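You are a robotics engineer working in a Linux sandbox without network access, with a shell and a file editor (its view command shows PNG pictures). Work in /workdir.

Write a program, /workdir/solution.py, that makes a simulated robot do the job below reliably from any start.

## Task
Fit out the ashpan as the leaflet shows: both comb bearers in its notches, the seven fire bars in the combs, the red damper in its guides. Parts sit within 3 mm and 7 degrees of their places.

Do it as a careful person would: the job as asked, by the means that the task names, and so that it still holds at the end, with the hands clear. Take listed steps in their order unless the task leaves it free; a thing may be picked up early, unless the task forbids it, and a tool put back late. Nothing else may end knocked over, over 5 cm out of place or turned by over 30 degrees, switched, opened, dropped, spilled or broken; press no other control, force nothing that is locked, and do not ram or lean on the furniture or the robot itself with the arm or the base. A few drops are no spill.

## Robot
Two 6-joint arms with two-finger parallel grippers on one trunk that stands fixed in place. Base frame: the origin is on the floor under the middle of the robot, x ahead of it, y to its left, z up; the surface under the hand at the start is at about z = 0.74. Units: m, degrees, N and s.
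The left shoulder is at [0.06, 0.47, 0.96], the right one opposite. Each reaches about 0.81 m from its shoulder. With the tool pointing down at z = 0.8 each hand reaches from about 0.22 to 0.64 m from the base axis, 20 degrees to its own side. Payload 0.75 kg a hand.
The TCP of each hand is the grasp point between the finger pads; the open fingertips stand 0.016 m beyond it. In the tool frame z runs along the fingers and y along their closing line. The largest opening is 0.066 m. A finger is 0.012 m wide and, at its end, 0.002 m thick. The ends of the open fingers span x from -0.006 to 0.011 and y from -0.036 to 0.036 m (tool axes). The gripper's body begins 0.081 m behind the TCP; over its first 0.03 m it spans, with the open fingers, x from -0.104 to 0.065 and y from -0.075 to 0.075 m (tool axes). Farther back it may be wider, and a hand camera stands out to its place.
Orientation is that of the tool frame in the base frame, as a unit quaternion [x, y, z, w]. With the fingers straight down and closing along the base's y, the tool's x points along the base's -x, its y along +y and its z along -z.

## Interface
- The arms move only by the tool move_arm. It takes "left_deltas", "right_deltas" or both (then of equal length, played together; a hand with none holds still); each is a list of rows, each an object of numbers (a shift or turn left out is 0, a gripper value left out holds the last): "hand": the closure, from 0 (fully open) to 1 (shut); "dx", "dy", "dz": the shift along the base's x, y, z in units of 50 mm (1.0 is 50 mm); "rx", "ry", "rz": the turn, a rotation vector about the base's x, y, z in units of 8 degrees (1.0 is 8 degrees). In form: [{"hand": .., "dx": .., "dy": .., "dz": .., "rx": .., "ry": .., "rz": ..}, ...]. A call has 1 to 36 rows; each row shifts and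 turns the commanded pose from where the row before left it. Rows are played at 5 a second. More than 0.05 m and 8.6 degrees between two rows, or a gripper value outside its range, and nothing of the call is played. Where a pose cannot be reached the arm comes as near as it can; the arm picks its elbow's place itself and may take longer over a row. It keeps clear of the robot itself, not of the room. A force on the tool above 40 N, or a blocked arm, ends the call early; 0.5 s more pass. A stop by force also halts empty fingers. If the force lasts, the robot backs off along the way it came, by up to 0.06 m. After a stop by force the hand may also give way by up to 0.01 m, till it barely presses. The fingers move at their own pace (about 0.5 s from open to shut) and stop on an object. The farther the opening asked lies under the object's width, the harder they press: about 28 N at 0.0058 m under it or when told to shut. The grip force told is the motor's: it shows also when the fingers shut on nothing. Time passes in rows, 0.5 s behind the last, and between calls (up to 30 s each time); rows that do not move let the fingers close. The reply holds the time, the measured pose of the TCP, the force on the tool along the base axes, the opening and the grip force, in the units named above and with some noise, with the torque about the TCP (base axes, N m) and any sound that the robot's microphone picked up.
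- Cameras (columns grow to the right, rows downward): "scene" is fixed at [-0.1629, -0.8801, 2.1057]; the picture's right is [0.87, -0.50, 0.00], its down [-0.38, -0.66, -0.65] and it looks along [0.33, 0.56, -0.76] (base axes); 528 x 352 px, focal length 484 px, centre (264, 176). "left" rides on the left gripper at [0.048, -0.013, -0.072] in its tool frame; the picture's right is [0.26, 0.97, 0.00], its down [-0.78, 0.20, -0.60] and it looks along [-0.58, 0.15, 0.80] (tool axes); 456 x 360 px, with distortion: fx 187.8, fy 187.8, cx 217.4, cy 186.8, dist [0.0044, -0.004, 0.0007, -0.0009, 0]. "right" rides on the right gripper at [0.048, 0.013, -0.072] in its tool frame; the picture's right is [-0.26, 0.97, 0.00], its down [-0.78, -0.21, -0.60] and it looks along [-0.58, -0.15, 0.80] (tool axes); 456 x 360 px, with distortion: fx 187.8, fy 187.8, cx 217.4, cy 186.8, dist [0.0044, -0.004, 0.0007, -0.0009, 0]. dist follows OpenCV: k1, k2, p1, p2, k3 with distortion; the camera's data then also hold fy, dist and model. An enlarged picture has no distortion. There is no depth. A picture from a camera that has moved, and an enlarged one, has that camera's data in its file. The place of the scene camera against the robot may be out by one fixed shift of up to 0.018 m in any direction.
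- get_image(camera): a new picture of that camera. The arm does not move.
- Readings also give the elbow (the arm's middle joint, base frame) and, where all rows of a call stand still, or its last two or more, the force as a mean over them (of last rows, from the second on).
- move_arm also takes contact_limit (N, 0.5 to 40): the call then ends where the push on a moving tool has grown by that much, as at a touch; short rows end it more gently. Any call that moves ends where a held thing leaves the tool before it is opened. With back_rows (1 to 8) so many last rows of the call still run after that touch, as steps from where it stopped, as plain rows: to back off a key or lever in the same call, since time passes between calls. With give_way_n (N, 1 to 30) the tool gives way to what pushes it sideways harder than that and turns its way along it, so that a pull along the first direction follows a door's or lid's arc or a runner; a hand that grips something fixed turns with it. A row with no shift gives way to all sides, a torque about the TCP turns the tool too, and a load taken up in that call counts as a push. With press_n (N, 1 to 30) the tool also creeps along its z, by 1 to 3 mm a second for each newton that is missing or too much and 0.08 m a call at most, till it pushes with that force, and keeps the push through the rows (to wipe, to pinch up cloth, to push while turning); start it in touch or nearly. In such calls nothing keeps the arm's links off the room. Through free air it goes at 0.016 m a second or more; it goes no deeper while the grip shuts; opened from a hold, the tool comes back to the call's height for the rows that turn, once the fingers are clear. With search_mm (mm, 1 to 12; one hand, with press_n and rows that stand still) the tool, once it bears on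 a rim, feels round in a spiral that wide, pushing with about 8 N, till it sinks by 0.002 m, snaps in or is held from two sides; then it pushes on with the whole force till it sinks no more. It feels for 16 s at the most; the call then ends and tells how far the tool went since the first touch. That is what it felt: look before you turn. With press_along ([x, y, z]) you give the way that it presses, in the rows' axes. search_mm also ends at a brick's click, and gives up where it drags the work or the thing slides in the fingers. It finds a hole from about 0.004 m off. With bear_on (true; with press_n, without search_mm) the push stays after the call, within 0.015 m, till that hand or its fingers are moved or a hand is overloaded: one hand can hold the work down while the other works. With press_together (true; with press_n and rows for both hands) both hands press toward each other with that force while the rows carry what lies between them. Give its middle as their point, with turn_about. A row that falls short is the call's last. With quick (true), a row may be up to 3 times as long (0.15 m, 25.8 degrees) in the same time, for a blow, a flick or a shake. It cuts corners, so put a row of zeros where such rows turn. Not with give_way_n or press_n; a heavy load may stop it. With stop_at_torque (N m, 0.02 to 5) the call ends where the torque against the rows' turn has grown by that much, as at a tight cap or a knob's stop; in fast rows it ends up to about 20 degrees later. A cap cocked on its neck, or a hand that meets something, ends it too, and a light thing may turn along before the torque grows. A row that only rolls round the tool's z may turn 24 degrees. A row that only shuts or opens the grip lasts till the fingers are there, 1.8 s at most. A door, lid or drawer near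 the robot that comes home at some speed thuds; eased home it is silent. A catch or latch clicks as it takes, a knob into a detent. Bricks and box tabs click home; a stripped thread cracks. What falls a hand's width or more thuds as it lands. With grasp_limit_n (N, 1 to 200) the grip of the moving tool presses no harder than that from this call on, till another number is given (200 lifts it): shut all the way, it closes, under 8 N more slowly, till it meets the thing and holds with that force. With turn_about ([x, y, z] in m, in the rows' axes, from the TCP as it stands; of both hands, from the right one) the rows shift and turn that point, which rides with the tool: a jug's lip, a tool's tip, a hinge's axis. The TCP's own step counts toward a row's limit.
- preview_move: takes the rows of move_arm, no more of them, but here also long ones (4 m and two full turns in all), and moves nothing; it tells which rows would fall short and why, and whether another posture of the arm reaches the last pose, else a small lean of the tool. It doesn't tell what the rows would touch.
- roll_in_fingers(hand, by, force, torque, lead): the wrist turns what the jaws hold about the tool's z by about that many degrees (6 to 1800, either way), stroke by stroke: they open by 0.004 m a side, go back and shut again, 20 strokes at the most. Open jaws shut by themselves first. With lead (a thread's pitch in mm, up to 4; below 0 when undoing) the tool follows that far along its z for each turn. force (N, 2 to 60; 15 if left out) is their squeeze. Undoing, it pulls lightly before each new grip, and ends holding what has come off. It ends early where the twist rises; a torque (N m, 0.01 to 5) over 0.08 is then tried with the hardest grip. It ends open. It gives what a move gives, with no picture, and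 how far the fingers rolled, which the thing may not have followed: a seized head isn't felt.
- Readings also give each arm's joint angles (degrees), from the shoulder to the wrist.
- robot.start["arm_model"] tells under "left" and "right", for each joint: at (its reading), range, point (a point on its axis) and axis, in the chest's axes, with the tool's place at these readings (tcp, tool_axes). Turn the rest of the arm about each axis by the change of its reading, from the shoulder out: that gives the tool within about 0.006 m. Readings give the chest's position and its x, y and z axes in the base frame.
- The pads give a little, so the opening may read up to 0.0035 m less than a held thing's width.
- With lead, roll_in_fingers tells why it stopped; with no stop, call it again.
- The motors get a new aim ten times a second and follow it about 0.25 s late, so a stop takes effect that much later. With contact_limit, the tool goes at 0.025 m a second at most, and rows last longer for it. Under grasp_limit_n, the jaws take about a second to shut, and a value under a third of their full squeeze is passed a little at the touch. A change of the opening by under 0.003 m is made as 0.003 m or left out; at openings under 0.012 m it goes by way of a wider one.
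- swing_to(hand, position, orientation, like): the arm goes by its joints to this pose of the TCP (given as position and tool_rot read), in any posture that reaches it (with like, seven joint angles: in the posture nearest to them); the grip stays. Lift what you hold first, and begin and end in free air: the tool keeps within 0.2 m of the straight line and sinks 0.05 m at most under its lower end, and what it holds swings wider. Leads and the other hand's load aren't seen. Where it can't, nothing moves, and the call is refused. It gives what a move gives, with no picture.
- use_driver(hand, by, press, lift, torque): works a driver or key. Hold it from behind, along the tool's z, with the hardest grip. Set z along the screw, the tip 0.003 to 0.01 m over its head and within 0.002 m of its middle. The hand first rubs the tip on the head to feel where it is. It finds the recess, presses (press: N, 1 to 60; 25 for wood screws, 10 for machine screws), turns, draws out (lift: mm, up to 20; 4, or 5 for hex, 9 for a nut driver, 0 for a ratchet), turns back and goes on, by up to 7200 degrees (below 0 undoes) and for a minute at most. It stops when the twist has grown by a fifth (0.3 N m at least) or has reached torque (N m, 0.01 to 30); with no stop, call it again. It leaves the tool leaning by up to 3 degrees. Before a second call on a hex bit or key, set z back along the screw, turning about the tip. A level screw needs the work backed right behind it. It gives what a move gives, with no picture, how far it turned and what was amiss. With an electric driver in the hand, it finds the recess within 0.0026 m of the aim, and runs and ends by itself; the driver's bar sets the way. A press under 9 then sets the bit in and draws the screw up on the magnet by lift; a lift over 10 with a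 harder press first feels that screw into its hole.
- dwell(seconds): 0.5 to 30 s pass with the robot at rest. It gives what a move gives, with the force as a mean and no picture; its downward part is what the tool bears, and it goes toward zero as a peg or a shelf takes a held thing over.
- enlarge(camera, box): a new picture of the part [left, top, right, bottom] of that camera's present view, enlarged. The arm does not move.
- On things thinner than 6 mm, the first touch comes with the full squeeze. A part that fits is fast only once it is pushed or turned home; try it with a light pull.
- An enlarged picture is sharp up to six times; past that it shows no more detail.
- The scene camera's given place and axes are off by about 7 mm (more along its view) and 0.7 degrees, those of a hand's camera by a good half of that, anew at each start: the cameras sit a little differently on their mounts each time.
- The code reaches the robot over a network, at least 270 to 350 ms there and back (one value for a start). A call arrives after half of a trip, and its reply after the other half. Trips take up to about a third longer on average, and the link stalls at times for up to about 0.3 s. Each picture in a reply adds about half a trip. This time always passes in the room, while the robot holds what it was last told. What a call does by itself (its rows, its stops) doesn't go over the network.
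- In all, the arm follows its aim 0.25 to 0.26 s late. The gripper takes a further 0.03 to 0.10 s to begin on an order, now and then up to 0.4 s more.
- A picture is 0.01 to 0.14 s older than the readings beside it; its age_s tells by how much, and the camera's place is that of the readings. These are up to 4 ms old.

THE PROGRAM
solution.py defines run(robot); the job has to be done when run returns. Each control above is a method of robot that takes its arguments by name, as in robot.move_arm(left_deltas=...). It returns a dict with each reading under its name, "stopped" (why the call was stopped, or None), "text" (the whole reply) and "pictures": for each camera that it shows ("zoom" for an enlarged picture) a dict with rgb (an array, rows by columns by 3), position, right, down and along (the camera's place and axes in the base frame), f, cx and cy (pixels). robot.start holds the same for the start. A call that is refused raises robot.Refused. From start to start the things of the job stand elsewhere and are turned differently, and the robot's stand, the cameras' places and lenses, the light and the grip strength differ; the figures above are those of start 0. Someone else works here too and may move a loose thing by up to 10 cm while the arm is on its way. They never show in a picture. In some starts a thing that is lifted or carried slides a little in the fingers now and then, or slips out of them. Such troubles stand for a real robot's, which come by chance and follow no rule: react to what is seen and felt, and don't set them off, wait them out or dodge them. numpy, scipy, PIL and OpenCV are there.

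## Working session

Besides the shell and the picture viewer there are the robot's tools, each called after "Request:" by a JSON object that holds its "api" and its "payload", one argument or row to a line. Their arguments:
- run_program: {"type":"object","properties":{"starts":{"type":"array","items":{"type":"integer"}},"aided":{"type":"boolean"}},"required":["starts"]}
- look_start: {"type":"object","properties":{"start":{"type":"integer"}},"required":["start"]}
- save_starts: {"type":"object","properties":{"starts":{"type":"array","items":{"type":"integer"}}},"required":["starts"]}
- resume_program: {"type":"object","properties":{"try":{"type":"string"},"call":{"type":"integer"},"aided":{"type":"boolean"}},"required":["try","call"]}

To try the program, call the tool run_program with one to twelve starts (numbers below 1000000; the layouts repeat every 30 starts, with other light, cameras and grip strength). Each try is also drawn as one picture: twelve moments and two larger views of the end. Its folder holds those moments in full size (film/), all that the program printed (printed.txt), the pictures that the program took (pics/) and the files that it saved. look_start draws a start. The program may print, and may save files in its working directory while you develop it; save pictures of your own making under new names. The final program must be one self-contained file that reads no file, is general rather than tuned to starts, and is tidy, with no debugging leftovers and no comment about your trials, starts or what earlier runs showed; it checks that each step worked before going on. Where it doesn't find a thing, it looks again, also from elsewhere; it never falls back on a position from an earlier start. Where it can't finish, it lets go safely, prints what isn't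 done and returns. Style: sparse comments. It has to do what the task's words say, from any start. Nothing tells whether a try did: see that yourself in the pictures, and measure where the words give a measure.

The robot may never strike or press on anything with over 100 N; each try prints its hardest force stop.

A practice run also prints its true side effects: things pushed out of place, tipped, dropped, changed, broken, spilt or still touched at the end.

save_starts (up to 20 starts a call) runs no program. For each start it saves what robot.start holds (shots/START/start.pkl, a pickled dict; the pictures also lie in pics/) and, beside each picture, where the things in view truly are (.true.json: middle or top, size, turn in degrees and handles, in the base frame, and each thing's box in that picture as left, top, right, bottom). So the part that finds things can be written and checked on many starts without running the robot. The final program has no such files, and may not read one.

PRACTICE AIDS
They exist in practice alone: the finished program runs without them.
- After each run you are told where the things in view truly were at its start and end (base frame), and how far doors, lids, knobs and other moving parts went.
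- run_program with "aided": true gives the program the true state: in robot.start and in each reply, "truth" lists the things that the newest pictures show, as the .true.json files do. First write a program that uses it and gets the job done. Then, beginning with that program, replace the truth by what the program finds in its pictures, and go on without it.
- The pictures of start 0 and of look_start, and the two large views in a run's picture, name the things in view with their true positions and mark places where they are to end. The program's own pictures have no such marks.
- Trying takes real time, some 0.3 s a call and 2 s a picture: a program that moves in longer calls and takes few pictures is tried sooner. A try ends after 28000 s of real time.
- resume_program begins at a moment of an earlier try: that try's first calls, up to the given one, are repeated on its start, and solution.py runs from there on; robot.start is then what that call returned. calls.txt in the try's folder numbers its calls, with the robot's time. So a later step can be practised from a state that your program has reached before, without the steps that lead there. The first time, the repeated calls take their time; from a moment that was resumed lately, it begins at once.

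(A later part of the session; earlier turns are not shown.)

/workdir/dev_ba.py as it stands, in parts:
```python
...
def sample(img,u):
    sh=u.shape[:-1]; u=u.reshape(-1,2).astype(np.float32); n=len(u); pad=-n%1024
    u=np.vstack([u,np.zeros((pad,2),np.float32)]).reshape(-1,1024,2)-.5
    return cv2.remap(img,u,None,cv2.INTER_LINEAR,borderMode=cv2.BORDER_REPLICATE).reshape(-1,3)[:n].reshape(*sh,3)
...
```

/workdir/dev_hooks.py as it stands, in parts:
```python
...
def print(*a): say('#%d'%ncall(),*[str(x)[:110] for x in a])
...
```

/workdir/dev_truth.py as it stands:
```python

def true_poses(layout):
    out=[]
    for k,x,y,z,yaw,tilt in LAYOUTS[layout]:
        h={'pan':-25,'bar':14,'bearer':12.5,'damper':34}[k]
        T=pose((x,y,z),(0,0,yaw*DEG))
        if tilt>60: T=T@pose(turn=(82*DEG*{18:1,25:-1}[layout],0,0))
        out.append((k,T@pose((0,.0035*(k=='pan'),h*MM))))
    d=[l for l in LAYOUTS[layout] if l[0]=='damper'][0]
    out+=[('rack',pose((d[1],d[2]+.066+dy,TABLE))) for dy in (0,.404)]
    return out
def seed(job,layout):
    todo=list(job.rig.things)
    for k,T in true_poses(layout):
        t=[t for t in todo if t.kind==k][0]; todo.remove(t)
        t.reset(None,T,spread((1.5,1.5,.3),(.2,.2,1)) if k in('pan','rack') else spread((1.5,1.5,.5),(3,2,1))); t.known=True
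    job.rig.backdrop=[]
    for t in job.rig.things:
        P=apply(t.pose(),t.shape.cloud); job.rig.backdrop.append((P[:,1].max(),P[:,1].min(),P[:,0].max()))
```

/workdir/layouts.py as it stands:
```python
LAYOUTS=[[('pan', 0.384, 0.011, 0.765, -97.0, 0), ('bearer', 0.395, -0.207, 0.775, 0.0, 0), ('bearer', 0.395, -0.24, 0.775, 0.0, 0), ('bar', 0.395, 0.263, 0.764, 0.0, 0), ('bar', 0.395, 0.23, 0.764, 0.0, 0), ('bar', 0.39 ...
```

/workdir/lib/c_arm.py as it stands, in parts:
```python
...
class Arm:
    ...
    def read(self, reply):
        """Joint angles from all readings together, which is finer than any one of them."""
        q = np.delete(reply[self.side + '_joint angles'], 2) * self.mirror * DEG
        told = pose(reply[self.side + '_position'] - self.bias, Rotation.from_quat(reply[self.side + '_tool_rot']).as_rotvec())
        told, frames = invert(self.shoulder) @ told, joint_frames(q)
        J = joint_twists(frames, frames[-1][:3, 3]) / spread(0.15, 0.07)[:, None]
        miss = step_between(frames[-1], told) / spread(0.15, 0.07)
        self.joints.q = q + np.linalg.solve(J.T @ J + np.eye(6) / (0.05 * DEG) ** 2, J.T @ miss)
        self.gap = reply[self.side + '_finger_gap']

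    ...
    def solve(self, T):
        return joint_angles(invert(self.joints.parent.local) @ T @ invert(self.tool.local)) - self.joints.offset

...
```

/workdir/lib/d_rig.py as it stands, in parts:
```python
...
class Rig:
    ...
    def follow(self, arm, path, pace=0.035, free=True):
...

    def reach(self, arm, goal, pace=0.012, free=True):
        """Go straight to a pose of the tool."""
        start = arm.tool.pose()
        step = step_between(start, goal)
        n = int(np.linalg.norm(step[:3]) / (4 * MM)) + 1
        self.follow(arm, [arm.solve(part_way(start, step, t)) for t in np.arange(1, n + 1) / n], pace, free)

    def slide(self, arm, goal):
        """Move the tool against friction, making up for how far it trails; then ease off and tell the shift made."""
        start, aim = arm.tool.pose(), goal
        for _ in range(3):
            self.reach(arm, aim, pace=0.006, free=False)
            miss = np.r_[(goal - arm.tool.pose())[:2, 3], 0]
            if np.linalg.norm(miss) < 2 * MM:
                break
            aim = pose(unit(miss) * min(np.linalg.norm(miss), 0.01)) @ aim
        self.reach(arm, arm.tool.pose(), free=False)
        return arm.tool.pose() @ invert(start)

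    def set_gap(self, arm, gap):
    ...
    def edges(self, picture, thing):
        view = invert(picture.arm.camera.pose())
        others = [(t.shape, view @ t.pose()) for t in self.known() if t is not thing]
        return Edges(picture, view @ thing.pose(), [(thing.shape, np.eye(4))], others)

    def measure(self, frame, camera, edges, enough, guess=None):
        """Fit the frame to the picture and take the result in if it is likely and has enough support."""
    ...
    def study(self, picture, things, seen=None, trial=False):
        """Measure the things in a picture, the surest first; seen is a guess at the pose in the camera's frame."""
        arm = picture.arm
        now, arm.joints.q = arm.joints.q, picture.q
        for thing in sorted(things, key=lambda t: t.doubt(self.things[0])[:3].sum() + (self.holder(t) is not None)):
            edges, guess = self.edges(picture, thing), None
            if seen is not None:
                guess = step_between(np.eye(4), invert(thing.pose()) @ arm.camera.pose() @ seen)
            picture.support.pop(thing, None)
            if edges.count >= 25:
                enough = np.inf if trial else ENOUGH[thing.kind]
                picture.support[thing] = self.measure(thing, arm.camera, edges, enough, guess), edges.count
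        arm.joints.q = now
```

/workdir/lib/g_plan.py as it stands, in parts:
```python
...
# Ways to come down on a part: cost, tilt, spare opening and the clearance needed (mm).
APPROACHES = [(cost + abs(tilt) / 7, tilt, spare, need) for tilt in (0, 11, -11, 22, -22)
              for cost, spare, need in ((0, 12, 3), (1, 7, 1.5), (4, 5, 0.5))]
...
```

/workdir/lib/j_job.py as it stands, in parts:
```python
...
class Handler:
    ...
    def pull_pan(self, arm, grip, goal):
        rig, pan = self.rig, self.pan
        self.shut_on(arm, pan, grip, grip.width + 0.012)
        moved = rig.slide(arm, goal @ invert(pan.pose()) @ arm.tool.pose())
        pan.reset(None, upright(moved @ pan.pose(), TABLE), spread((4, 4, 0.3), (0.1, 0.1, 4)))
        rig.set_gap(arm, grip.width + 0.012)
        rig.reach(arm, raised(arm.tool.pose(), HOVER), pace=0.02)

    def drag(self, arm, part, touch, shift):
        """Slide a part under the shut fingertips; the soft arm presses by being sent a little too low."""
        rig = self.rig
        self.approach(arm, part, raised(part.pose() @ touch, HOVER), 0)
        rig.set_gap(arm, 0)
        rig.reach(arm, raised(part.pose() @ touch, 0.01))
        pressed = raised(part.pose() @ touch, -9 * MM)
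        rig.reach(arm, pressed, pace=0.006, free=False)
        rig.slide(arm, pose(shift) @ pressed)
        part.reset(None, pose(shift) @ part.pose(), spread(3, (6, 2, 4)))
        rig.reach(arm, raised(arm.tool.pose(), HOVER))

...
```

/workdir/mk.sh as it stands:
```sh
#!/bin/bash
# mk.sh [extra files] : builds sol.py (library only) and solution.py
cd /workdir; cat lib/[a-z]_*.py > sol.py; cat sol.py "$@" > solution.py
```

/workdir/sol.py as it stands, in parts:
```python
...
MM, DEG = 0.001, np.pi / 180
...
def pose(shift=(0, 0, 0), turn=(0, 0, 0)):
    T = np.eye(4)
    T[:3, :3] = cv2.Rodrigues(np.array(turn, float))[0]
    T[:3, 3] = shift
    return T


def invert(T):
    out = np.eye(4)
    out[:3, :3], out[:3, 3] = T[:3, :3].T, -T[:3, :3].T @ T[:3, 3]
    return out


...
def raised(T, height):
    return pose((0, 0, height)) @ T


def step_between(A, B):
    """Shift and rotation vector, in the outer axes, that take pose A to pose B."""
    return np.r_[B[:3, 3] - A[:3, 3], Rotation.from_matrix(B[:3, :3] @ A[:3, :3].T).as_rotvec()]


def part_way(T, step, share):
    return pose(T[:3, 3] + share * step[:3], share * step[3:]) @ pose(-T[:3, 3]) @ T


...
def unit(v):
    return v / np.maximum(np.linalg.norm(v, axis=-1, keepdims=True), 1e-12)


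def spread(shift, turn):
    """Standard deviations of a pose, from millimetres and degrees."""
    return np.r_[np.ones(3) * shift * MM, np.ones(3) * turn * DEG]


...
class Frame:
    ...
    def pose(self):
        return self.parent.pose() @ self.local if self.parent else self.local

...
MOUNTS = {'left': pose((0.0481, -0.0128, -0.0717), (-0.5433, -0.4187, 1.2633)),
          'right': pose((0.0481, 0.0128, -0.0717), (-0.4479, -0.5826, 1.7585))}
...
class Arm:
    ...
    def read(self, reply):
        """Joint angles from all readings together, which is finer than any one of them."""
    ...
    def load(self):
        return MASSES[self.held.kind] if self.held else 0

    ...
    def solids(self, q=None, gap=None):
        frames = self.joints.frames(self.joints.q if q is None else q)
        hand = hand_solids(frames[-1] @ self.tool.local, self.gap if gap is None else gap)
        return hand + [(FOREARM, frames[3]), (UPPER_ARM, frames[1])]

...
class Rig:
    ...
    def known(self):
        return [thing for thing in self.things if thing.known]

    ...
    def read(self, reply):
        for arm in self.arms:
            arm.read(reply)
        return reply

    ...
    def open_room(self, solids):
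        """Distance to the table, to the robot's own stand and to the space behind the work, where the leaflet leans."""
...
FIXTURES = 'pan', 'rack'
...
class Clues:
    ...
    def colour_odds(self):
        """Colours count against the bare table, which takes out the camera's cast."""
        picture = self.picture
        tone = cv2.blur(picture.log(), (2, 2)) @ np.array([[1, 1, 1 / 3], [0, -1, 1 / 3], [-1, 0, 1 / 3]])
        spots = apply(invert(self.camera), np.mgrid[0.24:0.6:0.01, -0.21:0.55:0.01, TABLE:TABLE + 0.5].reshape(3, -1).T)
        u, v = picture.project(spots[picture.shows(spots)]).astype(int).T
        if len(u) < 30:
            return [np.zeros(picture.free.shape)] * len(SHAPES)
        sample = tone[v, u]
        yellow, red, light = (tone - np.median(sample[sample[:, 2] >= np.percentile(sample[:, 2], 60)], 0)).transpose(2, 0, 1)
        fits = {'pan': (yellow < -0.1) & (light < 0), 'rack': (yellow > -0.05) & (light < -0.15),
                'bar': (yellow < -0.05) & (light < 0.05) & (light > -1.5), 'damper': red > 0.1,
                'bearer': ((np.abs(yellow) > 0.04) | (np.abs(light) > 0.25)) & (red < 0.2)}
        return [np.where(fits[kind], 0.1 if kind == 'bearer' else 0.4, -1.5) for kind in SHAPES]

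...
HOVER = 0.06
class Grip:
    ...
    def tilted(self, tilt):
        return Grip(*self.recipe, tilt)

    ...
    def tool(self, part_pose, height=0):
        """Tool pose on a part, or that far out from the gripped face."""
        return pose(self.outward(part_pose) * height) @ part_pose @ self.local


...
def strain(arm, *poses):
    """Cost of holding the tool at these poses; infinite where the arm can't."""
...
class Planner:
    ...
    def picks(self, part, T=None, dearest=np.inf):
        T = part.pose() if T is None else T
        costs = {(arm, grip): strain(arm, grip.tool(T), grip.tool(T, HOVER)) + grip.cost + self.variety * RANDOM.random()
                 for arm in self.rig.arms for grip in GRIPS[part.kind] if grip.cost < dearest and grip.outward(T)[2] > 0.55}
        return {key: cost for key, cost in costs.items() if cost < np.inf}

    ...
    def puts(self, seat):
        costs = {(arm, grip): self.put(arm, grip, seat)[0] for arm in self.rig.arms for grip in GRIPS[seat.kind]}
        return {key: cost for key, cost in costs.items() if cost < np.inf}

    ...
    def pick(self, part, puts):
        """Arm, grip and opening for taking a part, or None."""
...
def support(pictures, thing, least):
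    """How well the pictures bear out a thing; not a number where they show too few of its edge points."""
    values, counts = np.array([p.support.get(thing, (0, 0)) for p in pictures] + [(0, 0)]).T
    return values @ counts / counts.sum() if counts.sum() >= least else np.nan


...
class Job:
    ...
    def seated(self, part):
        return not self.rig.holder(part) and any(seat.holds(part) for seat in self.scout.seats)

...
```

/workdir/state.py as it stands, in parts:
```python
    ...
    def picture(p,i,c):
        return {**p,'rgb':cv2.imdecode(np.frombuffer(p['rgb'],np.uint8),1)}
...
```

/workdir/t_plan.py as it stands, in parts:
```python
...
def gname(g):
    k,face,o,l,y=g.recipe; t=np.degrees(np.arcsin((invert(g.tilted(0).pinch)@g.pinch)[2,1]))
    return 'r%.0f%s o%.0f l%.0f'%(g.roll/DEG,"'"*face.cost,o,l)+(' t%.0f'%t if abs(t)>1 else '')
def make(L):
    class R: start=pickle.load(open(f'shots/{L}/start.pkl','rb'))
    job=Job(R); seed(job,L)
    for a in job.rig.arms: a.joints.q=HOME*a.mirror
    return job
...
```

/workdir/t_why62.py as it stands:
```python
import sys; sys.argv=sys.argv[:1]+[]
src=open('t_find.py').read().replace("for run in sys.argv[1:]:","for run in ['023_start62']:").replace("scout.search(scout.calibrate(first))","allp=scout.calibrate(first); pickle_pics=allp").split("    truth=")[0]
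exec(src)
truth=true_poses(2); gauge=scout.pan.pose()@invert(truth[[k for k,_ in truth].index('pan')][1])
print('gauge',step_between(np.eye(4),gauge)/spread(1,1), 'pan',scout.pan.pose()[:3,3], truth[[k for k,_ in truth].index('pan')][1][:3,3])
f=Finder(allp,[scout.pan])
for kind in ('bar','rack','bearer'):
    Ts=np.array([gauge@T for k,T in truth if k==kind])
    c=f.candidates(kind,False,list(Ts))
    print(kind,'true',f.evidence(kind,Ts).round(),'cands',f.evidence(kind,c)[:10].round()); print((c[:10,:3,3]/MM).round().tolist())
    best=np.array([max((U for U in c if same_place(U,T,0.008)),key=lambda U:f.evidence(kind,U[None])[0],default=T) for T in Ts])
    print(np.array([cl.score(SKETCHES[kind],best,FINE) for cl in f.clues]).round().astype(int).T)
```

```bash
cd /workdir && cat > t_ref4.py <<'E'
import pickle,numpy as np
np.set_printoptions(precision=2,suppress=True,linewidth=220)
data=pickle.load(open('/tmp/ref.pkl','rb'))
def rule(w,pc):
    def f(s):
        m=s@w; return np.median(s[m>=np.percentile(m,pc)],0)
    return f
base=rule((1.5,-1.5,1),80)
B={k:np.array([base(s) for s in ss]) for k,ss in data.items()}
for w in ((0,0,1),(1.5,-1.5,1),(2,-2,1),(2,-3,1),(3,-4,1),(3,-6,1),(4,-8,1)):
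  for pc in (60,80,90):
    f=rule(w,pc); bad=0;n=0; dl=[]
    for k,ss in data.items():
        if k[0]<'019': continue
        r=np.array([f(s) for s in ss]); d=r-np.median(B[k],0); bad+=(np.abs(d[:,:2])>(0.05,0.04)).any(1).sum(); n+=len(ss); dl+=list((r-B[k])[:,2])
    print(w,pc,bad,n,np.percentile(dl,[0.5,2,50,99]))
E
python t_ref4.py
```

```text
(0, 0, 1) 60 75 1528 [-0.3  -0.25 -0.04 -0.  ]
(0, 0, 1) 80 44 1528 [0.   0.   0.   0.03]
(0, 0, 1) 90 84 1528 [0.   0.01 0.03 0.18]
(1.5, -1.5, 1) 60 50 1528 [-0.3  -0.25 -0.04 -0.01]
(1.5, -1.5, 1) 80 20 1528 [0. 0. 0. 0.]
(1.5, -1.5, 1) 90 25 1528 [0.   0.   0.02 0.16]
(2, -2, 1) 60 43 1528 [-0.3  -0.25 -0.04 -0.01]
(2, -2, 1) 80 16 1528 [-0.02 -0.01  0.    0.  ]
(2, -2, 1) 90 20 1528 [-0.01  0.    0.02  0.15]
(2, -3, 1) 60 49 1528 [-0.3  -0.25 -0.04 -0.01]
(2, -3, 1) 80 19 1528 [-0.01 -0.    0.    0.  ]
(2, -3, 1) 90 25 1528 [-0.    0.    0.02  0.16]
(3, -4, 1) 60 36 1528 [-0.3  -0.25 -0.04 -0.01]
(3, -4, 1) 80 14 1528 [-0.04 -0.02 -0.    0.  ]
(3, -4, 1) 90 15 1528 [-0.02 -0.    0.02  0.15]
(3, -6, 1) 60 48 1528 [-0.3  -0.25 -0.04 -0.01]
(3, -6, 1) 80 19 1528 [-0.02 -0.01  0.    0.  ]
(3, -6, 1) 90 23 1528 [-0.01 -0.    0.02  0.16]
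(4, -8, 1) 60 43 1528 [-0.3  -0.25 -0.04 -0.01]
(4, -8, 1) 80 14 1528 [-0.03 -0.02 -0.    0.  ]
(4, -8, 1) 90 14 1528 [-0.02 -0.01  0.02  0.15]
```

```bash
cd /workdir && rm -rf old024_lib && cp -r lib old024_lib && python - <<'E'
p='lib/f_find.py'; s=open(p).read()
old="""        sample = tone[v, u]
        yellow, red, light = (tone - np.median(sample[sample[:, 2] >= np.percentile(sample[:, 2], 60)], 0)).transpose(2, 0, 1)
"""
new="""        woody = tone[v, u] @ (3, -4, 1)
        yellow, red, light = (tone - np.median(tone[v, u][woody >= np.percentile(woody, 80)], 0)).transpose(2, 0, 1)
"""
assert old in s; open(p,'w').write(s.replace(old,new))
E
./mk.sh dev_hooks.py devlog.py; (python t_why62.py 2>&1 | grep -v "^ \[\|^\[\[ \|^   " | cut -c1-250) & python t_find.py 023_start62 023_start65 2>&1 | cut -c1-250; wait
python - <<'E'
import sys; sys.path.insert(0,'/workdir')
import sol as S, state, numpy as np
from sol import *
np.set_printoptions(precision=1,suppress=True,linewidth=200)
from layouts import LAYOUTS
exec(open('/workdir/dev_truth.py').read())
for run,call,lay in (('023_start61',281,1),('023_start62',190,2)):
    job=state.load(run,call,S); truth=true_poses(lay)
    print(run)
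    for a in job.rig.arms: print(a.side,'shoulder',step_between(a.shoulder,a.joints.parent.local)/spread(1,1),'offs',a.joints.offset/DEG,'cam',step_between(MOUNTS[a.side],a.camera.local)/spread(1,1), a.shoulder[:3,3]*1000)
    for t in job.rig.known():
        if t.kind in FIXTURES or not job.seated(t):
            T=min((T for k,T in truth if k==t.kind),key=lambda T:np.linalg.norm((T-t.pose())[:3,3])); print(t.kind,T[:3,3]*1000,(t.pose()-T)[:3,3]*1000)
E
```

```text
gauge [-4.2  8.  -0.3  0.1 -0.  -1. ] pan [0.5 0.  0.7] [0.5 0.  0.7]
bar true [ 500. 2754. 2709. 2730. 3363. 4180. 3612.] cands [4533. 4502. 4327. 3869. 3841. 3803. 3767. 3320. 3210. 3201.]
[[489.0, -142.0, 778.0], [489.0, -142.0, 778.0], [489.0, -142.0, 778.0], [488.0, -175.0, 778.0], [488.0, -175.0, 778.0], [490.0, -175.0, 778.0], [491.0, 130.0, 778.0], [491.0, 196.0, 778.0], [492.0, 229.0, 778.0], [492.0, 196.0, 779.0]]
rack true [-5785. -5762.] cands [-239. -442. -516. -571. -589. -634. -662. -665. -669. -695.]
[[770.0, 700.0, 740.0], [707.0, 705.0, 740.0], [747.0, 687.0, 740.0], [749.0, 652.0, 740.0], [732.0, 685.0, 740.0], [720.0, 695.0, 740.0], [739.0, 627.0, 740.0], [741.0, 646.0, 740.0], [734.0, 650.0, 740.0], [711.0, -707.0, 740.0]]
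  -125    0    0    0    0 -378   -7]
bearer true [2876. 2325.] cands [4531. 3943.    2.  -32.  -42.  -49.  -55.  -68.  -80.  -84.]
[[488.0, -208.0, 787.0], [488.0, -241.0, 787.0], [707.0, -670.0, 786.0], [758.0, 700.0, 793.0], [724.0, 689.0, 787.0], [740.0, 682.0, 777.0], [682.0, 687.0, 791.0], [709.0, 676.0, 816.0], [751.0, 643.0, 784.0], [751.0, 668.0, 773.0]]
023_start62 46 missing [] [0.  1.7 1.7 1.8 2.  1.3 2.2 0.8 1.1 1.3 1.  2.6 2.6] cpu 51 mem 479
023_start65 48 missing [] [0.  0.9 0.9 0.9 0.9 0.6 0.9 0.6 3.  0.6 0.6 1.  1.2] cpu 69 mem 499
023_start61
left shoulder [-30.3  -5.4   3.1   0.3   0.6   0.1] offs [ 0.6 -0.3 -0.3  2.4 -0.7  2.4] cam [ 0.2 -4.5 -1.1 -0.1 -0.   0. ] [ 60.1 470.  959.9]
right shoulder [-1.  -9.1  1.1  0.3 -0.6  0. ] offs [0.2 0.4 0.  4.4 0.8 1.6] cam [ 3.7  7.8 -3.4  0.6  0.1 -0.2] [  60.1 -470.   959.9]
pan [363.5  28.4 740. ] [-16.8   4.8   0.1]
rack [345. 247. 740.] [-22.5   4.6   0.3]
rack [ 345. -157.  740.] [-11.8   3.3   0. ]
bar [213. 371. 768.] [-26.2   1.2   0.6]
damper [ 345. -223.  816.] [-9.9  3.5 -0.4]
023_start62
left shoulder [ 2.5  3.8  1.4 -0.1  0.3  0. ] offs [ 0.  -0.3  0.1 -2.7  1.1  1.1] cam [-0.4 -3.4 -1.4  0.3 -0.  -0.2] [ 60.  470.  960.1]
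right shoulder [-10.4   2.1   2.5  -0.3   0.4  -0.1] offs [-0.7 -0.6  0.1 -0.5  1.4 -2.3] cam [-3.1 -6.3 -1.2  0.3  0.4  0.2] [  60.  -470.   960.1]
pan [489.5   3.4 740. ] [-8.6 -5.1  0.2]
bar [495. 131. 778.] [-18.1 -91.6  37.6]
damper [ 495. -273.  816.] [-11.7  -5.3   0.2]
```

```bash
cd /workdir && for r in runs/02[0-3]_*; do awk -v r=$r '/DRAG/{n=8; print r, $0; next} n>0 && /reach/{print "    ",$0; n--} /BACK_OFF/{n=0}' $r/verbose.txt | sed 's/  */ /g' | cut -c1-130; done | grep -v "023_start61" | head -120
```

```text
runs/022_start125 !! DRAG #127 bea4 right [ 345. -237. 773.] [ 64. 0. 180.] at [-20. 4. -11.] by [48. 2. 0.]
 #132 reach r z 62.1 miss [-0.98 0.16 -0.27] F [1.1 0.5 1.3] gap 0.0
 #133 reach r z 43.1 miss [0.9 3.38 9.86] F [-6.1 -4.1 19.1] gap 0.0
 #134 reach r z 43.1 miss [-1.92 8.34 9.45] F [-9.3 -2.9 17.8] gap 0.0
 #135 reach r z 43.1 miss [-3.38 16.31 9.45] F [-4. 4.8 16.9] gap 0.0
 #136 reach r z 43.1 miss [-2.03 19.65 9.74] F [-0.3 6.9 14.2] gap 0.0
 #137 reach r z 52.8 miss [-0.46 -0.04 1.12] F [-2.3 -1.6 0.8] gap 0.0
 #138 reach r z 113.9 miss [ 0.59 0.33 -0.25] F [-0.8 1.2 -2. ] gap 0.0
runs/022_start127 !! DRAG #339 bea4 right [ 391. -238. 770.] [ 57. -2. 176.] at [ 20. 4. -10.] by [-40. 5. 0.]
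 #345 reach r z 61.1 miss [-1.34 1.73 -0.73] F [-0.6 0.7 1.6] gap 0.0
 #346 reach r z 42.1 miss [-0.2 5.07 9.91] F [-5.8 -0.6 24.8] gap 0.0
 #347 reach r z 42.1 miss [12.4 2.5 10.56] F [6.3 1.5 9.5] gap 0.0
 #348 reach r z 42.1 miss [15.86 4.02 10.39] F [ 5.7 1.4 16. ] gap 0.0
 #349 reach r z 42.1 miss [3.39 4.72 4.36] F [ 1.4 1.3 13.5] gap 0.0
 #350 reach r z 46.5 miss [ 0.36 0.81 -0.32] F [0.5 0. 0.2] gap 0.0
 #351 reach r z 106.1 miss [ 0.8 1.24 -0.41] F [-0.1 0.7 -1.9] gap 0.0
runs/022_start132 !! DRAG #164 bea3 right [ 408. -200. 773.] [-90. 0. 3.] at [ -0. -4. -12.] by [ -7. -14. 0.]
 #169 reach r z 62.0 miss [ 0.27 -0.27 1.33] F [ 1.2 -0.3 1. ] gap 0.0
 #170 reach r z 43.0 miss [1.11 0.27 8.95] F [-3.9 -5.2 20.5] gap 0.0
 #171 reach r z 43.0 miss [5.47 8.14 9.25] F [2. 6.3 5.3] gap 0.0
 #172 reach r z 43.0 miss [0.91 2.3 2.59] F [2.7 2.7 1.4] gap 0.0
 #173 reach r z 43.0 miss [-0.43 -0.93 1.04] F [-3.5 -4.4 3.9] gap 0.0
 #174 reach r z 44.0 miss [ 0.05 -0.2 -0.02] F [ 0.4 -1.1 1.8] gap 0.0
 #175 reach r z 104.0 miss [ 0.21 1.28 -1.99] F [-0.3 0.1 -2.2] gap 0.0
runs/022_start132 !! DRAG #186 bea3 right [ 409. -205. 772.] [ 58. -0. -180.] at [-20. 4. -10.] by [64. 4. 0.]
 #191 reach r z 62.1 miss [-0.41 -0.83 1.17] F [-0.9 -0.6 1.3] gap 0.0
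 #192 reach r z 43.1 miss [0.97 1.44 8.91] F [-4.5 -2.7 19. ] gap 0.0
 #193 reach r z 43.1 miss [ 2.27 -0.44 2.81] F [-3.1 -2.1 2.5] gap 0.0
 #194 reach r z 43.1 miss [2.17 0.56 2.71] F [4.5 2.3 1.2] gap 0.0
 #195 reach r z 45.8 miss [-0.35 -0.06 0.48] F [-0.6 -0.3 1.3] gap 0.0
 #196 reach r z 106.3 miss [ 0.05 0.03 -0.13] F [ 0.8 1. -1.7] gap 0.0
runs/022_start132 !! DRAG #506 bar9 left [445. 337. 744.] [-77. -0. -61.] at [-20. -4. -13.] by [-54. 98. 0.]
 #512 reach l z 34.2 miss [-4.35 1.19 -5.08] F [-2.5 0.8 1.2] gap 0.0
 #513 reach l z 15.2 miss [ 2.07 -0.41 9.57] F [-11.5 3.6 24.5] gap 0.0
 #514 reach l z 15.2 miss [10.19 -7.58 9.91] F [ 3.4 -4.8 10.4] gap 0.0
 #515 reach l z 15.2 miss [ 16.23 -12.01 9.47] F [ 5.3 -6.3 18.4] gap 0.0
 #516 reach l z 15.2 miss [ 5.54 -3.76 1.81] F [ 2.7 -2.8 11.7] gap 0.0
 #517 reach l z 17.0 miss [0.02 0.13 0.07] F [-0.7 0.1 3.7] gap 0.0
 #518 reach l z 77.1 miss [-0.67 -0.22 -0.78] F [-0.3 -0.6 -2.5] gap 0.0
runs/022_start25 !! DRAG #286 bar5 right [ 378. -121. 744.] [-83. -0. 1.] at [-60. -4. -13.] by [-48. 2. 0.]
 #292 reach r z 33.8 miss [0.96 1.12 0.65] F [-0.6 1.2 1.5] gap 0.0
 #293 reach r z 14.8 miss [ 1.8 2.17 10.21] F [-3.7 -5.9 20.4] gap 0.0
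 #294 reach r z 14.8 miss [12.05 2.59 9.9 ] F [5. 0.8 7.8] gap 0.0
 #295 reach r z 14.8 miss [18.27 3.13 9.35] F [ 7. -0.1 14. ] gap 0.0
 #296 reach r z 14.8 miss [17.22 1.39 8.35] F [ 6.3 -0.3 12.2] gap 0.0
 #297 reach r z 23.2 miss [-0.75 -2.65 -4.74] F [-0.4 -0.5 -2.2] gap 0.0
 #298 reach r z 78.4 miss [ 0.07 0.12 -1.29] F [ 0.3 0. -2.7] gap 0.0
runs/022_start25 !! DRAG #320 bar5 right [ 359. -116. 744.] [ 82. 0. 179.] at [ 20. 5. -13.] by [-32. 2. 0.]
 #325 reach r z 35.9 miss [-1.33 0.09 0.17] F [-1.1 -0.1 0.6] gap 0.0
 #326 reach r z 16.9 miss [1.14 1.31 7.97] F [-5.2 -7. 18.7] gap 0.0
 #327 reach r z 16.9 miss [14.07 -0.52 8. ] F [4.9 0.9 6.3] gap 0.0
 #328 reach r z 16.9 miss [20.99 -1.42 7.88] F [ 7.4 -2.8 11.7] gap 0.0
 #329 reach r z 16.9 miss [12.18 0.69 7.93] F [4.1 0.1 7.3] gap 0.0
 #330 reach r z 24.8 miss [-0.21 0.96 0.42] F [-0.4 -1.5 2. ] gap 0.0
 #331 reach r z 85.3 miss [1.37 1.95 0.15] F [ 0.5 1.3 -1.9] gap 0.0
 #287 reach l z 53.6 miss [-2.44 -0.04 -0.08] F [ 1. -0.6 0.6] gap 0.0
 #288 reach l z 34.6 miss [ 4.02 -1.87 -0.46] F [-1.2 0.5 1.2] gap 0.0
 #289 reach l z 34.6 miss [ 0.73 -0.96 0.38] F [-2.2 -0.4 1. ] gap 0.0
 #290 reach l z 35.0 miss [-0.42 0.09 0.75] F [-0.3 -0.2 -0.1] gap 0.0
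 #291 reach l z 95.8 miss [ 1.94 -0.16 2.36] F [-0.5 0.2 -3.4] gap 0.0
 #308 reach l z 36.2 miss [-0.28 0.2 0.2 ] F [ 0.7 -0.5 2.3] gap 0.0
 #309 reach l z 17.2 miss [-0.39 1.06 10.59] F [-3.8 7.2 38. ] gap 0.0
 #384 reach l z 38.5 miss [-1.76 1.97 -2.14] F [ 0.4 -0.3 1.1] gap 0.0
 #404 reach l z 38.0 miss [ 0.16 -0.45 0.28] F [-2.4 1.8 1.4] gap 0.0
 #424 reach l z 37.2 miss [0.21 0.04 0.32] F [-2.9 1.1 1.4] gap 0.0
 #425 reach l z 18.2 miss [-6.07 -4.68 8.57] F [-9.4 -0.1 31.3] gap 0.0
 #445 reach l z 37.4 miss [ 1.56 -0.65 0.76] F [-2.1 1.3 1.6] gap 0.0
 #446 reach l z 18.4 miss [-6.59 -4.73 8.41] F [-5.4 -1.3 26.1] gap 0.0
 #447 reach l z 18.4 miss [-1.61 -0.91 1.01] F [-4.6 -0.3 2.9] gap 0.0
 #448 reach l z 19.4 miss [-0.05 0.18 0.14] F [-1.1 1.4 0.9] gap 0.0
 #449 reach l z 79.6 miss [-1.89 1.33 -1.46] F [-0.2 -0.8 -2.5] gap 0.0
 #465 reach l z 37.2 miss [-1.1 0.05 1. ] F [-2.6 0.7 1.1] gap 0.0
 #466 reach l z 18.2 miss [ 0.05 -0.01 10.15] F [-4.6 4.2 36.6] gap 0.0
 #467 reach l z 18.2 miss [-10.78 -2.75 7.37] F [-5.2 -3.2 25.6] gap 0.0
 #468 reach l z 18.2 miss [-3.52 -0.82 2.28] F [-6.3 0.3 7.1] gap 0.0
 #469 reach l z 18.2 miss [0.37 0.29 0.58] F [1.5 0. 1.1] gap 0.0
 #470 reach l z 18.8 miss [-0.07 -0.06 0.12] F [0.9 1.3 0.3] gap 0.0
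 #471 reach l z 78.9 miss [ 0.4 0.05 -0.4 ] F [ 0.7 0.3 -2.3] gap 0.0
 #486 reach l z 36.3 miss [-1.86 1.54 0.47] F [-2.4 0.5 1.6] gap 0.0
 #506 reach l z 36.5 miss [-2.55 0.61 -0.69] F [0.4 0. 0.5] gap 0.0
 #526 reach l z 36.0 miss [-0.31 -0.23 0.93] F [ 0.5 -0.5 1.5] gap 0.0
 #546 reach l z 36.1 miss [-0.05 0.18 0.3 ] F [-1.7 -0.2 1.9] gap 0.0
 #547 reach l z 17.1 miss [0.79 0.33 7.88] F [-2.7 6.2 31.2] gap 0.0
```

```bash
cd /workdir && python - <<'E'
def sub(p,old,new):
    s=open(p).read(); assert s.count(old)==1,(p,old); open(p,'w').write(s.replace(old,new))
sub('lib/d_rig.py',"""                picture.support[thing] = self.measure(thing, arm.camera, edges, enough, guess), edges.count
        arm.joints.q = now
""","""                picture.support[thing] = self.measure(thing, arm.camera, edges, enough, guess), edges.count
        arm.joints.q = now
        self.anchor()

    def anchor(self):
        \"\"\"Pictures only tell how things lie to each other, so keep the whole from drifting off the shoulders.\"\"\"
        left, right = (arm.joints.parent.local[:3, 3] for arm in self.arms)
        told = np.mean([arm.shoulder[:3, 3] for arm in self.arms], 0)
        back = pose(told * (1, 1, 0), (0, 0, np.arctan2(*(left - right)[:2]))) @ pose((left + right) * (-0.5, -0.5, 0))
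        for frame in self.belief.frames:
            if frame.parent is None:
                frame.local = back @ frame.local
""")
sub('lib/d_rig.py',"""    def reach(self, arm, goal, pace=0.012, free=True):
        \"\"\"Go straight to a pose of the tool.\"\"\"
        start = arm.tool.pose()
        step = step_between(start, goal)
        n = int(np.linalg.norm(step[:3]) / (4 * MM)) + 1
        self.follow(arm, [arm.solve(part_way(start, step, t)) for t in np.arange(1, n + 1) / n], pace, free)

    def slide(self, arm, goal):
        \"\"\"Move the tool against friction, making up for how far it trails; then ease off and tell the shift made.\"\"\"
        start, aim = arm.tool.pose(), goal
        for _ in range(3):
            self.reach(arm, aim, pace=0.006, free=False)
            miss = np.r_[(goal - arm.tool.pose())[:2, 3], 0]
            if np.linalg.norm(miss) < 2 * MM:
                break
            aim = pose(unit(miss) * min(np.linalg.norm(miss), 0.01)) @ aim
        self.reach(arm, arm.tool.pose(), free=False)
        return arm.tool.pose() @ invert(start)
""","""    def reach(self, arm, goal, pace=0.012, free=True, start=None):
        \"\"\"Go straight to a pose of the tool.\"\"\"
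        start = arm.tool.pose() if start is None else start
        step = step_between(start, goal)
        n = int(np.linalg.norm(step[:3]) / (4 * MM)) + 1
        self.follow(arm, [arm.solve(part_way(start, step, t)) for t in np.arange(n + 1) / n], pace, free)

    def slide(self, arm, start, goal):
        \"\"\"Move the tool against friction, making up for how far it trails; then ease off and tell the shift made.\"\"\"
        before, aim = arm.tool.pose(), goal
        for _ in range(3):
            self.reach(arm, aim, pace=0.006, free=False, start=start)
            miss = np.r_[(goal - arm.tool.pose())[:2, 3], 0]
            if np.linalg.norm(miss) < 2 * MM:
                break
            start, aim = aim, pose(unit(miss) * min(np.linalg.norm(miss), 0.01)) @ aim
        self.reach(arm, arm.tool.pose(), free=False)
        return arm.tool.pose() @ invert(before)
""")
sub('lib/j_job.py',"moved = rig.slide(arm, goal @ invert(pan.pose()) @ arm.tool.pose())","moved = rig.slide(arm, arm.tool.pose(), goal @ invert(pan.pose()) @ arm.tool.pose())")
sub('lib/j_job.py',"""        pressed = raised(part.pose() @ touch, -9 * MM)
        rig.reach(arm, pressed, pace=0.006, free=False)
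        rig.slide(arm, pose(shift) @ pressed)
""","""        for depth in (3, 5, 7, 9):
            pressed = raised(part.pose() @ touch, -depth * MM)
            rig.reach(arm, pressed, pace=0.006, free=False)
            if arm.force[2] > 14:
                break
        rig.slide(arm, pressed, pose(shift) @ pressed)
""")
sub('lib/c_arm.py',"self.gap = reply[self.side + '_finger_gap']","self.gap, self.force = reply[self.side + '_finger_gap'], reply[self.side + '_contact_force']")
E
./mk.sh dev_hooks.py devlog.py; cat > t_gauge.py <<'E'
import sys
runs=sys.argv[1:]; sys.argv=sys.argv[:1]+runs
src=open('t_find.py').read()+"""
    print('   off truth',[(t.kind[:3],((t.pose()-min((T for k,T in truth if k==t.kind),key=lambda T:np.linalg.norm((T-t.pose())[:3,3])))[:2,3]*1000).round().tolist()) for t in rig.known()[:3]+rig.known()[-1:]],[ (step_between(a.shoulder,a.joints.parent.local)[:3]*1000).round().tolist() for a in rig.arms])
"""
exec(src)
E
python t_gauge.py 023_start61 023_start64 023_start66 > /tmp/g1 2>&1 & python t_gauge.py 023_start67 023_start69 023_start70 > /tmp/g2 2>&1; wait; cat /tmp/g1 /tmp/g2 | cut -c1-250
```

```text
023_start61 48 missing [] [0.  0.8 0.9 0.5 0.6 0.5 0.5 0.8 0.6 0.5 0.6 1.1 2.2] cpu 62 mem 484
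   off truth [('pan', [-0.0, 2.0]), ('rac', [1.0, 3.0]), ('rac', [-1.0, 1.0]), ('dam', [-2.0, 2.0])] [[0.0, 2.0, 3.0], [0.0, -2.0, 2.0]]
023_start64 48 missing [] [0.  1.9 1.8 1.5 1.8 1.5 0.9 1.2 2.1 2.7 2.7 3.9 2.4] cpu 53 mem 484
   off truth [('pan', [8.0, 0.0]), ('rac', [8.0, 0.0]), ('rac', [8.0, 1.0]), ('dam', [8.0, -0.0])] [[0.0, -1.0, 2.0], [0.0, 1.0, 2.0]]
023_start66 48 missing [] [0.  2.3 1.1 0.4 0.5 0.3 1.2 1.1 1.7 1.3 1.5 2.2 0.6] cpu 42 mem 487
   off truth [('pan', [4.0, -1.0]), ('rac', [4.0, 2.0]), ('rac', [2.0, -1.0]), ('dam', [2.0, -1.0])] [[0.0, -1.0, 1.0], [0.0, 1.0, 2.0]]
023_start67 48 missing [] [0.  1.2 0.7 0.3 0.4 0.4 0.4 0.4 0.5 0.5 1.1 0.9 0.8] cpu 64 mem 487
   off truth [('pan', [6.0, -4.0]), ('rac', [9.0, -3.0]), ('rac', [4.0, -5.0]), ('dam', [4.0, -5.0])] [[0.0, 0.0, 2.0], [0.0, -0.0, 1.0]]
023_start69 48 missing [] [0.  0.3 1.7 0.4 1.5 0.4 0.3 0.5 0.5 0.7 0.5 1.1 0.8] cpu 58 mem 494
   off truth [('pan', [-0.0, 3.0]), ('rac', [-1.0, 3.0]), ('rac', [0.0, 4.0]), ('dam', [1.0, 3.0])] [[0.0, -1.0, 2.0], [0.0, 1.0, 3.0]]
023_start70 48 missing [] [0.  1.4 1.1 0.9 1.  0.5 1.4 1.3 1.4 1.4 1.6 1.8 3.2] cpu 40 mem 494
   off truth [('pan', [-6.0, -4.0]), ('rac', [-6.0, -4.0]), ('rac', [-8.0, -4.0]), ('dam', [-6.0, -6.0])] [[0.0, 2.0, 0.0], [0.0, -2.0, 2.0]]
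```

```bash
cd /workdir && cat t_plan.py; python - <<'E'
from sol import *
from layouts import LAYOUTS
exec(open('dev_truth.py').read())
for l in range(30):
    tr=true_poses(l)
    pan=[T for k,T in tr if k=='pan'][0]
    loose=[(k,(T[:3,3]*1000).round().astype(int).tolist(),Rotation.from_matrix(T[:3,:3]).as_euler('xyz',degrees=True).round().astype(int).tolist()) for k,T in tr if k=='bar' and T[2,3]<0.775]
    print(l,'pan',(pan[:2,3]*1000).round().astype(int),int(np.degrees(np.arctan2(pan[1,0],pan[0,0]))),loose)
E
```

```text
from sol import *
from layouts import LAYOUTS
exec(open('dev_truth.py').read())
import pickle,time,sys
np.set_printoptions(precision=2,suppress=True,linewidth=200)
def gname(g):
    k,face,o,l,y=g.recipe; t=np.degrees(np.arcsin((invert(g.tilted(0).pinch)@g.pinch)[2,1]))
    return 'r%.0f%s o%.0f l%.0f'%(g.roll/DEG,"'"*face.cost,o,l)+(' t%.0f'%t if abs(t)>1 else '')
def make(L):
    class R: start=pickle.load(open(f'shots/{L}/start.pkl','rb'))
    job=Job(R); seed(job,L)
    for a in job.rig.arms: a.joints.q=HOME*a.mirror
    return job
if __name__=='__main__':
  for L in (eval(sys.argv[1])):
    job=make(L); t0=time.time(); out=[]; pl=job.planner
    p=pl.pull(job.scout.seats)
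    if p:
        out.append('PULL %s %s sw%d %s %.0fs'%(p[0].side[0],gname(p[1]),p[1].recipe[1].swivel,(step_between(pl.pan.pose(),p[2])/spread(1,1))[[0,1,5]],time.time()-t0)); pl.pan.local=p[2]
    for seat in job.scout.seats:
        spare=[p for p in job.rig.known() if p.kind==seat.kind and not job.seated(p)]
        for part in pl.rank(spare,[s for s in job.open_seats() if s.kind==seat.kind]):
            plan=pl.pick(part,pl.puts(seat))
            if plan: break
        if not plan:
            t1=time.time(); r=pl.rescue(part,pl.puts(seat))
            if r:
                out.append('DRAG %s at %s by %s %.0fs'%(r[0].side[0],apply(r[1],TIP)/MM,r[2]/MM,time.time()-t1)); part.local=pose(r[2])@part.local; plan=pl.pick(part,pl.puts(seat))
        if plan:
            arm,grip,gap=plan; s='%s %s g%.0f'%(arm.side[0],gname(grip),(gap-grip.width)/MM); grip=grip.tilted(0)
            while pl.put(arm,grip,seat)[1] is None:
                T=pl.depot(arm,grip,part,pl.puts(seat))
                if T is not None:
                    part.reset(None,T,np.zeros(6)); arm,grip,gap=pl.pick(part,pl.puts(seat)); s+=' -table(%.2f %.2f)-> %s %s'%(*T[:2,3],arm.side[0],gname(grip)); grip=grip.tilted(0); continue
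                grip=pl.relay(arm,grip,part.kind,pl.puts(seat))[1]; arm=job.rig.other(arm); s+=' => '+gname(grip)
            out.append(s)
        else: out.append('FAIL %s picks %d puts %d'%(part.pose()[:2,3],len(pl.picks(part)),len(pl.puts(seat))))
        part.reset(job.scout.pan,seat.locals[0],np.zeros(6))
    print(L,'%.0fs'%(time.time()-t0),' | '.join(out).replace('r0 ','').replace(' g12',''),flush=True)
0 pan [387  11] -97 [('bar', [310, 365, 768], [0, 0, 143])]
1 pan [363  28] -83 [('bar', [213, 371, 768], [0, 0, -74])]
2 pan [489   3] -84 [('bar', [431, 372, 768], [0, 0, -44])]
3 pan [474  42] -172 [('bar', [501, 434, 768], [0, 0, -43])]
4 pan [451 -58] 5 [('bar', [369, 304, 768], [0, 0, 33])]
5 pan [345   6] -7 [('bar', [351, 318, 768], [0, 0, 42])]
6 pan [436  46] -101 [('bar', [448, 435, 768], [0, 0, 123])]
7 pan [381 -14] -171 [('bar', [391, 298, 768], [0, 0, 179]), ('bar', [368, 368, 768], [0, 0, 30])]
8 pan [553  37] 68 [('bar', [639, 360, 768], [0, 0, 20]), ('bar', [326, 31, 768], [0, 0, -87])]
9 pan [433  40] -102 [('bar', [439, 411, 768], [0, 0, -21])]
10 pan [309  56] 5 []
11 pan [504  44] -79 [('bar', [385, 406, 768], [0, 0, 5])]
12 pan [361  -6] -80 [('bar', [445, 338, 768], [0, 0, 113])]
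13 pan [488  -2] 21 [('bar', [461, 365, 768], [0, 0, -35])]
14 pan [455   8] 102 [('bar', [536, 365, 768], [0, 0, -32])]
15 pan [452  80] -116 [('bar', [455, 437, 768], [0, 0, 20]), ('bar', [385, -208, 768], [0, 0, 2])]
16 pan [385   1] -6 [('bar', [476, 381, 768], [0, 0, 48]), ('bar', [434, -307, 768], [0, 0, 175])]
17 pan [480  13] -83 [('bar', [621, 288, 768], [0, 0, -136])]
18 pan [576  -5] 5 [('bar', [377, 308, 746], [82, 0, 179])]
19 pan [434 101] -100 [('bar', [461, 453, 768], [0, 0, 156])]
20 pan [421  39] -73 [('bar', [315, 350, 768], [0, 0, 79]), ('bar', [592, 361, 768], [0, 0, -2])]
21 pan [457  46] -102 [('bar', [357, 356, 768], [0, 0, -178])]
22 pan [399  68] -91 [('bar', [366, 392, 768], [0, 0, 175])]
23 pan [390  -7] -77 [('bar', [411, 387, 768], [0, 0, -59])]
24 pan [394  92] 173 [('bar', [418, 468, 768], [0, 0, -152])]
25 pan [409  -1] 96 [('bar', [436, 368, 768], [0, 0, 173]), ('bar', [373, -99, 746], [-82, 0, 1])]
26 pan [417 -15] -95 [('bar', [362, 369, 768], [0, 0, 25]), ('bar', [409, 299, 768], [0, 0, 2])]
27 pan [491 -53] 83 [('bar', [366, 252, 768], [0, 0, -19]), ('bar', [354, -50, 768], [0, 0, -84])]
28 pan [438 -23] -90 [('bar', [491, 290, 768], [0, 0, -4]), ('bar', [527, -141, 768], [0, 0, 10])]
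29 pan [441  56] -83 [('bar', [432, 427, 768], [0, 0, 93])]
```

```bash
cd /workdir && cat > t_near.py <<'E'
from t_plan import *
for dx in (0,-4,-8,-12,-20,-30):
    job=make(1); pl=job.planner
    for t in job.rig.known(): t.local=pose((dx*MM,0,0))@t.local
    part=min((p for p in job.rig.known() if p.kind=='bar'),key=lambda p:p.pose()[0,3])
    seat=job.scout.seats[8]
    plan=pl.pick(part,pl.puts(seat))
    print(dx,len(pl.picks(part)),plan and (plan[0].side,gname(plan[1]),plan[2]-plan[1].width))
    if not plan:
        T=part.pose(); arm=job.rig.arms[0]
        for (a,g),c in sorted(pl.picks(part).items(),key=lambda kv:kv[1])[:8]:
            print('   ',a.side,gname(g),round(c,1),[round(job.rig.open_room(a.solids(a.solve(g.tilted(t).tool(T)),g.width+.007)[:5])/MM) for t in (0,11,-11,22,-22)],[round(strain(a,g.tilted(t).tool(T),g.tilted(t).tool(T,HOVER)),1) for t in (0,11,-11,22,-22)])
E
python t_near.py
```

```text
0 30 ('left', 'r0 o-15 l15 t-22', np.float64(0.012))
-4 30 ('left', 'r0 o-28 l15 t-22', np.float64(0.012))
-8 30 None
    left r0 o0 l28 0.2 [-32, -31, -20, -32, -6] [np.float64(0.2), np.float64(0.3), np.float64(0.1), np.float64(0.5), np.float64(0.1)]
    left r0 o0 l15 0.5 [-27, -32, -17, -32, -5] [np.float64(0.4), np.float64(0.8), np.float64(0.2), np.float64(1.1), np.float64(0.1)]
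    left r0 o0 l40 1.3 [-31, -31, -22, -31, -8] [np.float64(0.1), np.float64(0.2), np.float64(0.1), np.float64(0.3), np.float64(0.1)]
    left r0 o0 l0 2.1 [-30, -30, -22, -32, -10] [np.float64(1.8), inf, np.float64(0.7), inf, np.float64(0.3)]
    left r0 o0 l-15 2.3 [-30, -19, -32, -6, -32] [np.float64(1.3), np.float64(0.3), inf, np.float64(0.1), np.float64(1.4)]
    left r0 o0 l0 2.3 [-30, -24, -30, -12, -32] [np.float64(2.0), np.float64(0.8), inf, np.float64(0.4), inf]
    left r0 o-15 l28 3.0 [-30, -31, -17, -32, -2] [np.float64(0.1), np.float64(0.3), np.float64(0.1), np.float64(0.4), np.float64(0.0)]
    left r0 o15 l28 3.1 [-32, -31, -22, -32, -9] [np.float64(0.2), np.float64(0.4), np.float64(0.1), np.float64(0.6), np.float64(0.1)]
-12 30 None
    left r0 o0 l28 0.2 [-32, -31, -22, -32, -9] [np.float64(0.2), np.float64(0.3), np.float64(0.1), np.float64(0.5), np.float64(0.1)]
    left r0 o0 l15 0.5 [-31, -32, -21, -32, -9] [np.float64(0.5), np.float64(0.8), np.float64(0.2), np.float64(1.1), np.float64(0.1)]
    left r0 o0 l40 1.3 [-31, -31, -26, -32, -12] [np.float64(0.1), np.float64(0.2), np.float64(0.1), np.float64(0.3), np.float64(0.1)]
    left r0 o0 l0 2.2 [-30, -30, -26, -32, -14] [np.float64(1.9), inf, np.float64(0.8), inf, np.float64(0.4)]
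    left r0 o0 l-15 2.4 [-30, -23, -32, -10, -32] [np.float64(1.4), np.float64(0.3), inf, np.float64(0.1), np.float64(1.4)]
    left r0 o0 l0 2.5 [-30, -28, -30, -16, -32] [np.float64(2.1), np.float64(0.8), inf, np.float64(0.4), inf]
    left r0 o-15 l28 3.0 [-32, -31, -20, -32, -6] [np.float64(0.1), np.float64(0.3), np.float64(0.1), np.float64(0.4), np.float64(0.0)]
    left r0 o15 l28 3.1 [-32, -32, -22, -32, -12] [np.float64(0.2), np.float64(0.4), np.float64(0.1), np.float64(0.6), np.float64(0.1)]
-20 28 None
    left r0 o0 l28 0.3 [-32, -32, -26, -32, -14] [np.float64(0.2), np.float64(0.3), np.float64(0.1), np.float64(0.5), np.float64(0.1)]
    left r0 o0 l15 0.5 [-32, -32, -29, -32, -17] [np.float64(0.5), np.float64(0.8), np.float64(0.3), np.float64(1.1), np.float64(0.1)]
    left r0 o0 l40 1.3 [-31, -31, -31, -32, -20] [np.float64(0.1), np.float64(0.2), np.float64(0.1), np.float64(0.3), np.float64(0.1)]
    left r0 o0 l0 2.4 [-30, -30, -30, -32, -22] [np.float64(2.1), inf, np.float64(0.9), inf, np.float64(0.4)]
    left r0 o0 l-15 2.5 [-30, -31, -32, -18, -32] [np.float64(1.5), np.float64(0.4), inf, np.float64(0.2), np.float64(1.4)]
    left r0 o0 l0 2.7 [-30, -30, -30, -24, -32] [np.float64(2.4), np.float64(1.0), inf, np.float64(0.4), inf]
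    left r0 o-15 l28 3.0 [-32, -32, -22, -32, -11] [np.float64(0.2), np.float64(0.3), np.float64(0.1), np.float64(0.4), np.float64(0.1)]
    left r0 o15 l28 3.1 [-32, -32, -30, -32, -18] [np.float64(0.3), np.float64(0.4), np.float64(0.1), np.float64(0.6), np.float64(0.1)]
-30 27 None
    left r0 o0 l28 0.3 [-32, -32, -32, -32, -24] [np.float64(0.2), np.float64(0.3), np.float64(0.1), np.float64(0.5), np.float64(0.1)]
    left r0 o0 l15 0.6 [-32, -32, -32, -32, -27] [np.float64(0.6), np.float64(0.9), np.float64(0.3), np.float64(1.2), np.float64(0.2)]
    left r0 o0 l40 1.3 [-32, -31, -32, -32, -27] [np.float64(0.1), np.float64(0.2), np.float64(0.1), np.float64(0.3), np.float64(0.1)]
    left r0 o0 l0 2.7 [-30, -30, -30, -32, -32] [np.float64(2.4), inf, np.float64(1.0), inf, np.float64(0.5)]
    left r0 o0 l-15 2.8 [-31, -32, -32, -28, -32] [np.float64(1.8), np.float64(0.4), inf, np.float64(0.2), np.float64(1.4)]
    left r0 o-15 l28 3.0 [-32, -32, -32, -32, -19] [np.float64(0.2), np.float64(0.3), np.float64(0.1), np.float64(0.4), np.float64(0.1)]
    left r0 o0 l0 3.1 [-30, -30, -30, -31, -32] [np.float64(2.7), np.float64(1.1), inf, np.float64(0.5), inf]
    left r0 o15 l28 3.1 [-32, -32, -32, -32, -28] [np.float64(0.3), np.float64(0.4), np.float64(0.2), np.float64(0.6), np.float64(0.1)]
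```

```bash
cd /workdir && sed -i 's/for tilt in (0, 11, -11, 22, -22)$/for tilt in (0, 11, -11, 22, -22, 32, -32)/' lib/g_plan.py && grep -n "32, -32" lib/g_plan.py && ./mk.sh dev_hooks.py devlog.py && python t_near.py | grep -v "^  "
```

```text
51:APPROACHES = [(cost + abs(tilt) / 7, tilt, spare, need) for tilt in (0, 11, -11, 22, -22, 32, -32)
0 30 ('left', 'r0 o0 l28 t-32', np.float64(0.012))
-4 30 ('left', 'r0 o0 l28 t-32', np.float64(0.012))
-8 30 ('left', 'r0 o0 l28 t-32', np.float64(0.012))
-12 30 ('left', 'r0 o-15 l15 t-32', np.float64(0.006999999999999999))
-20 28 None
-30 27 None
```

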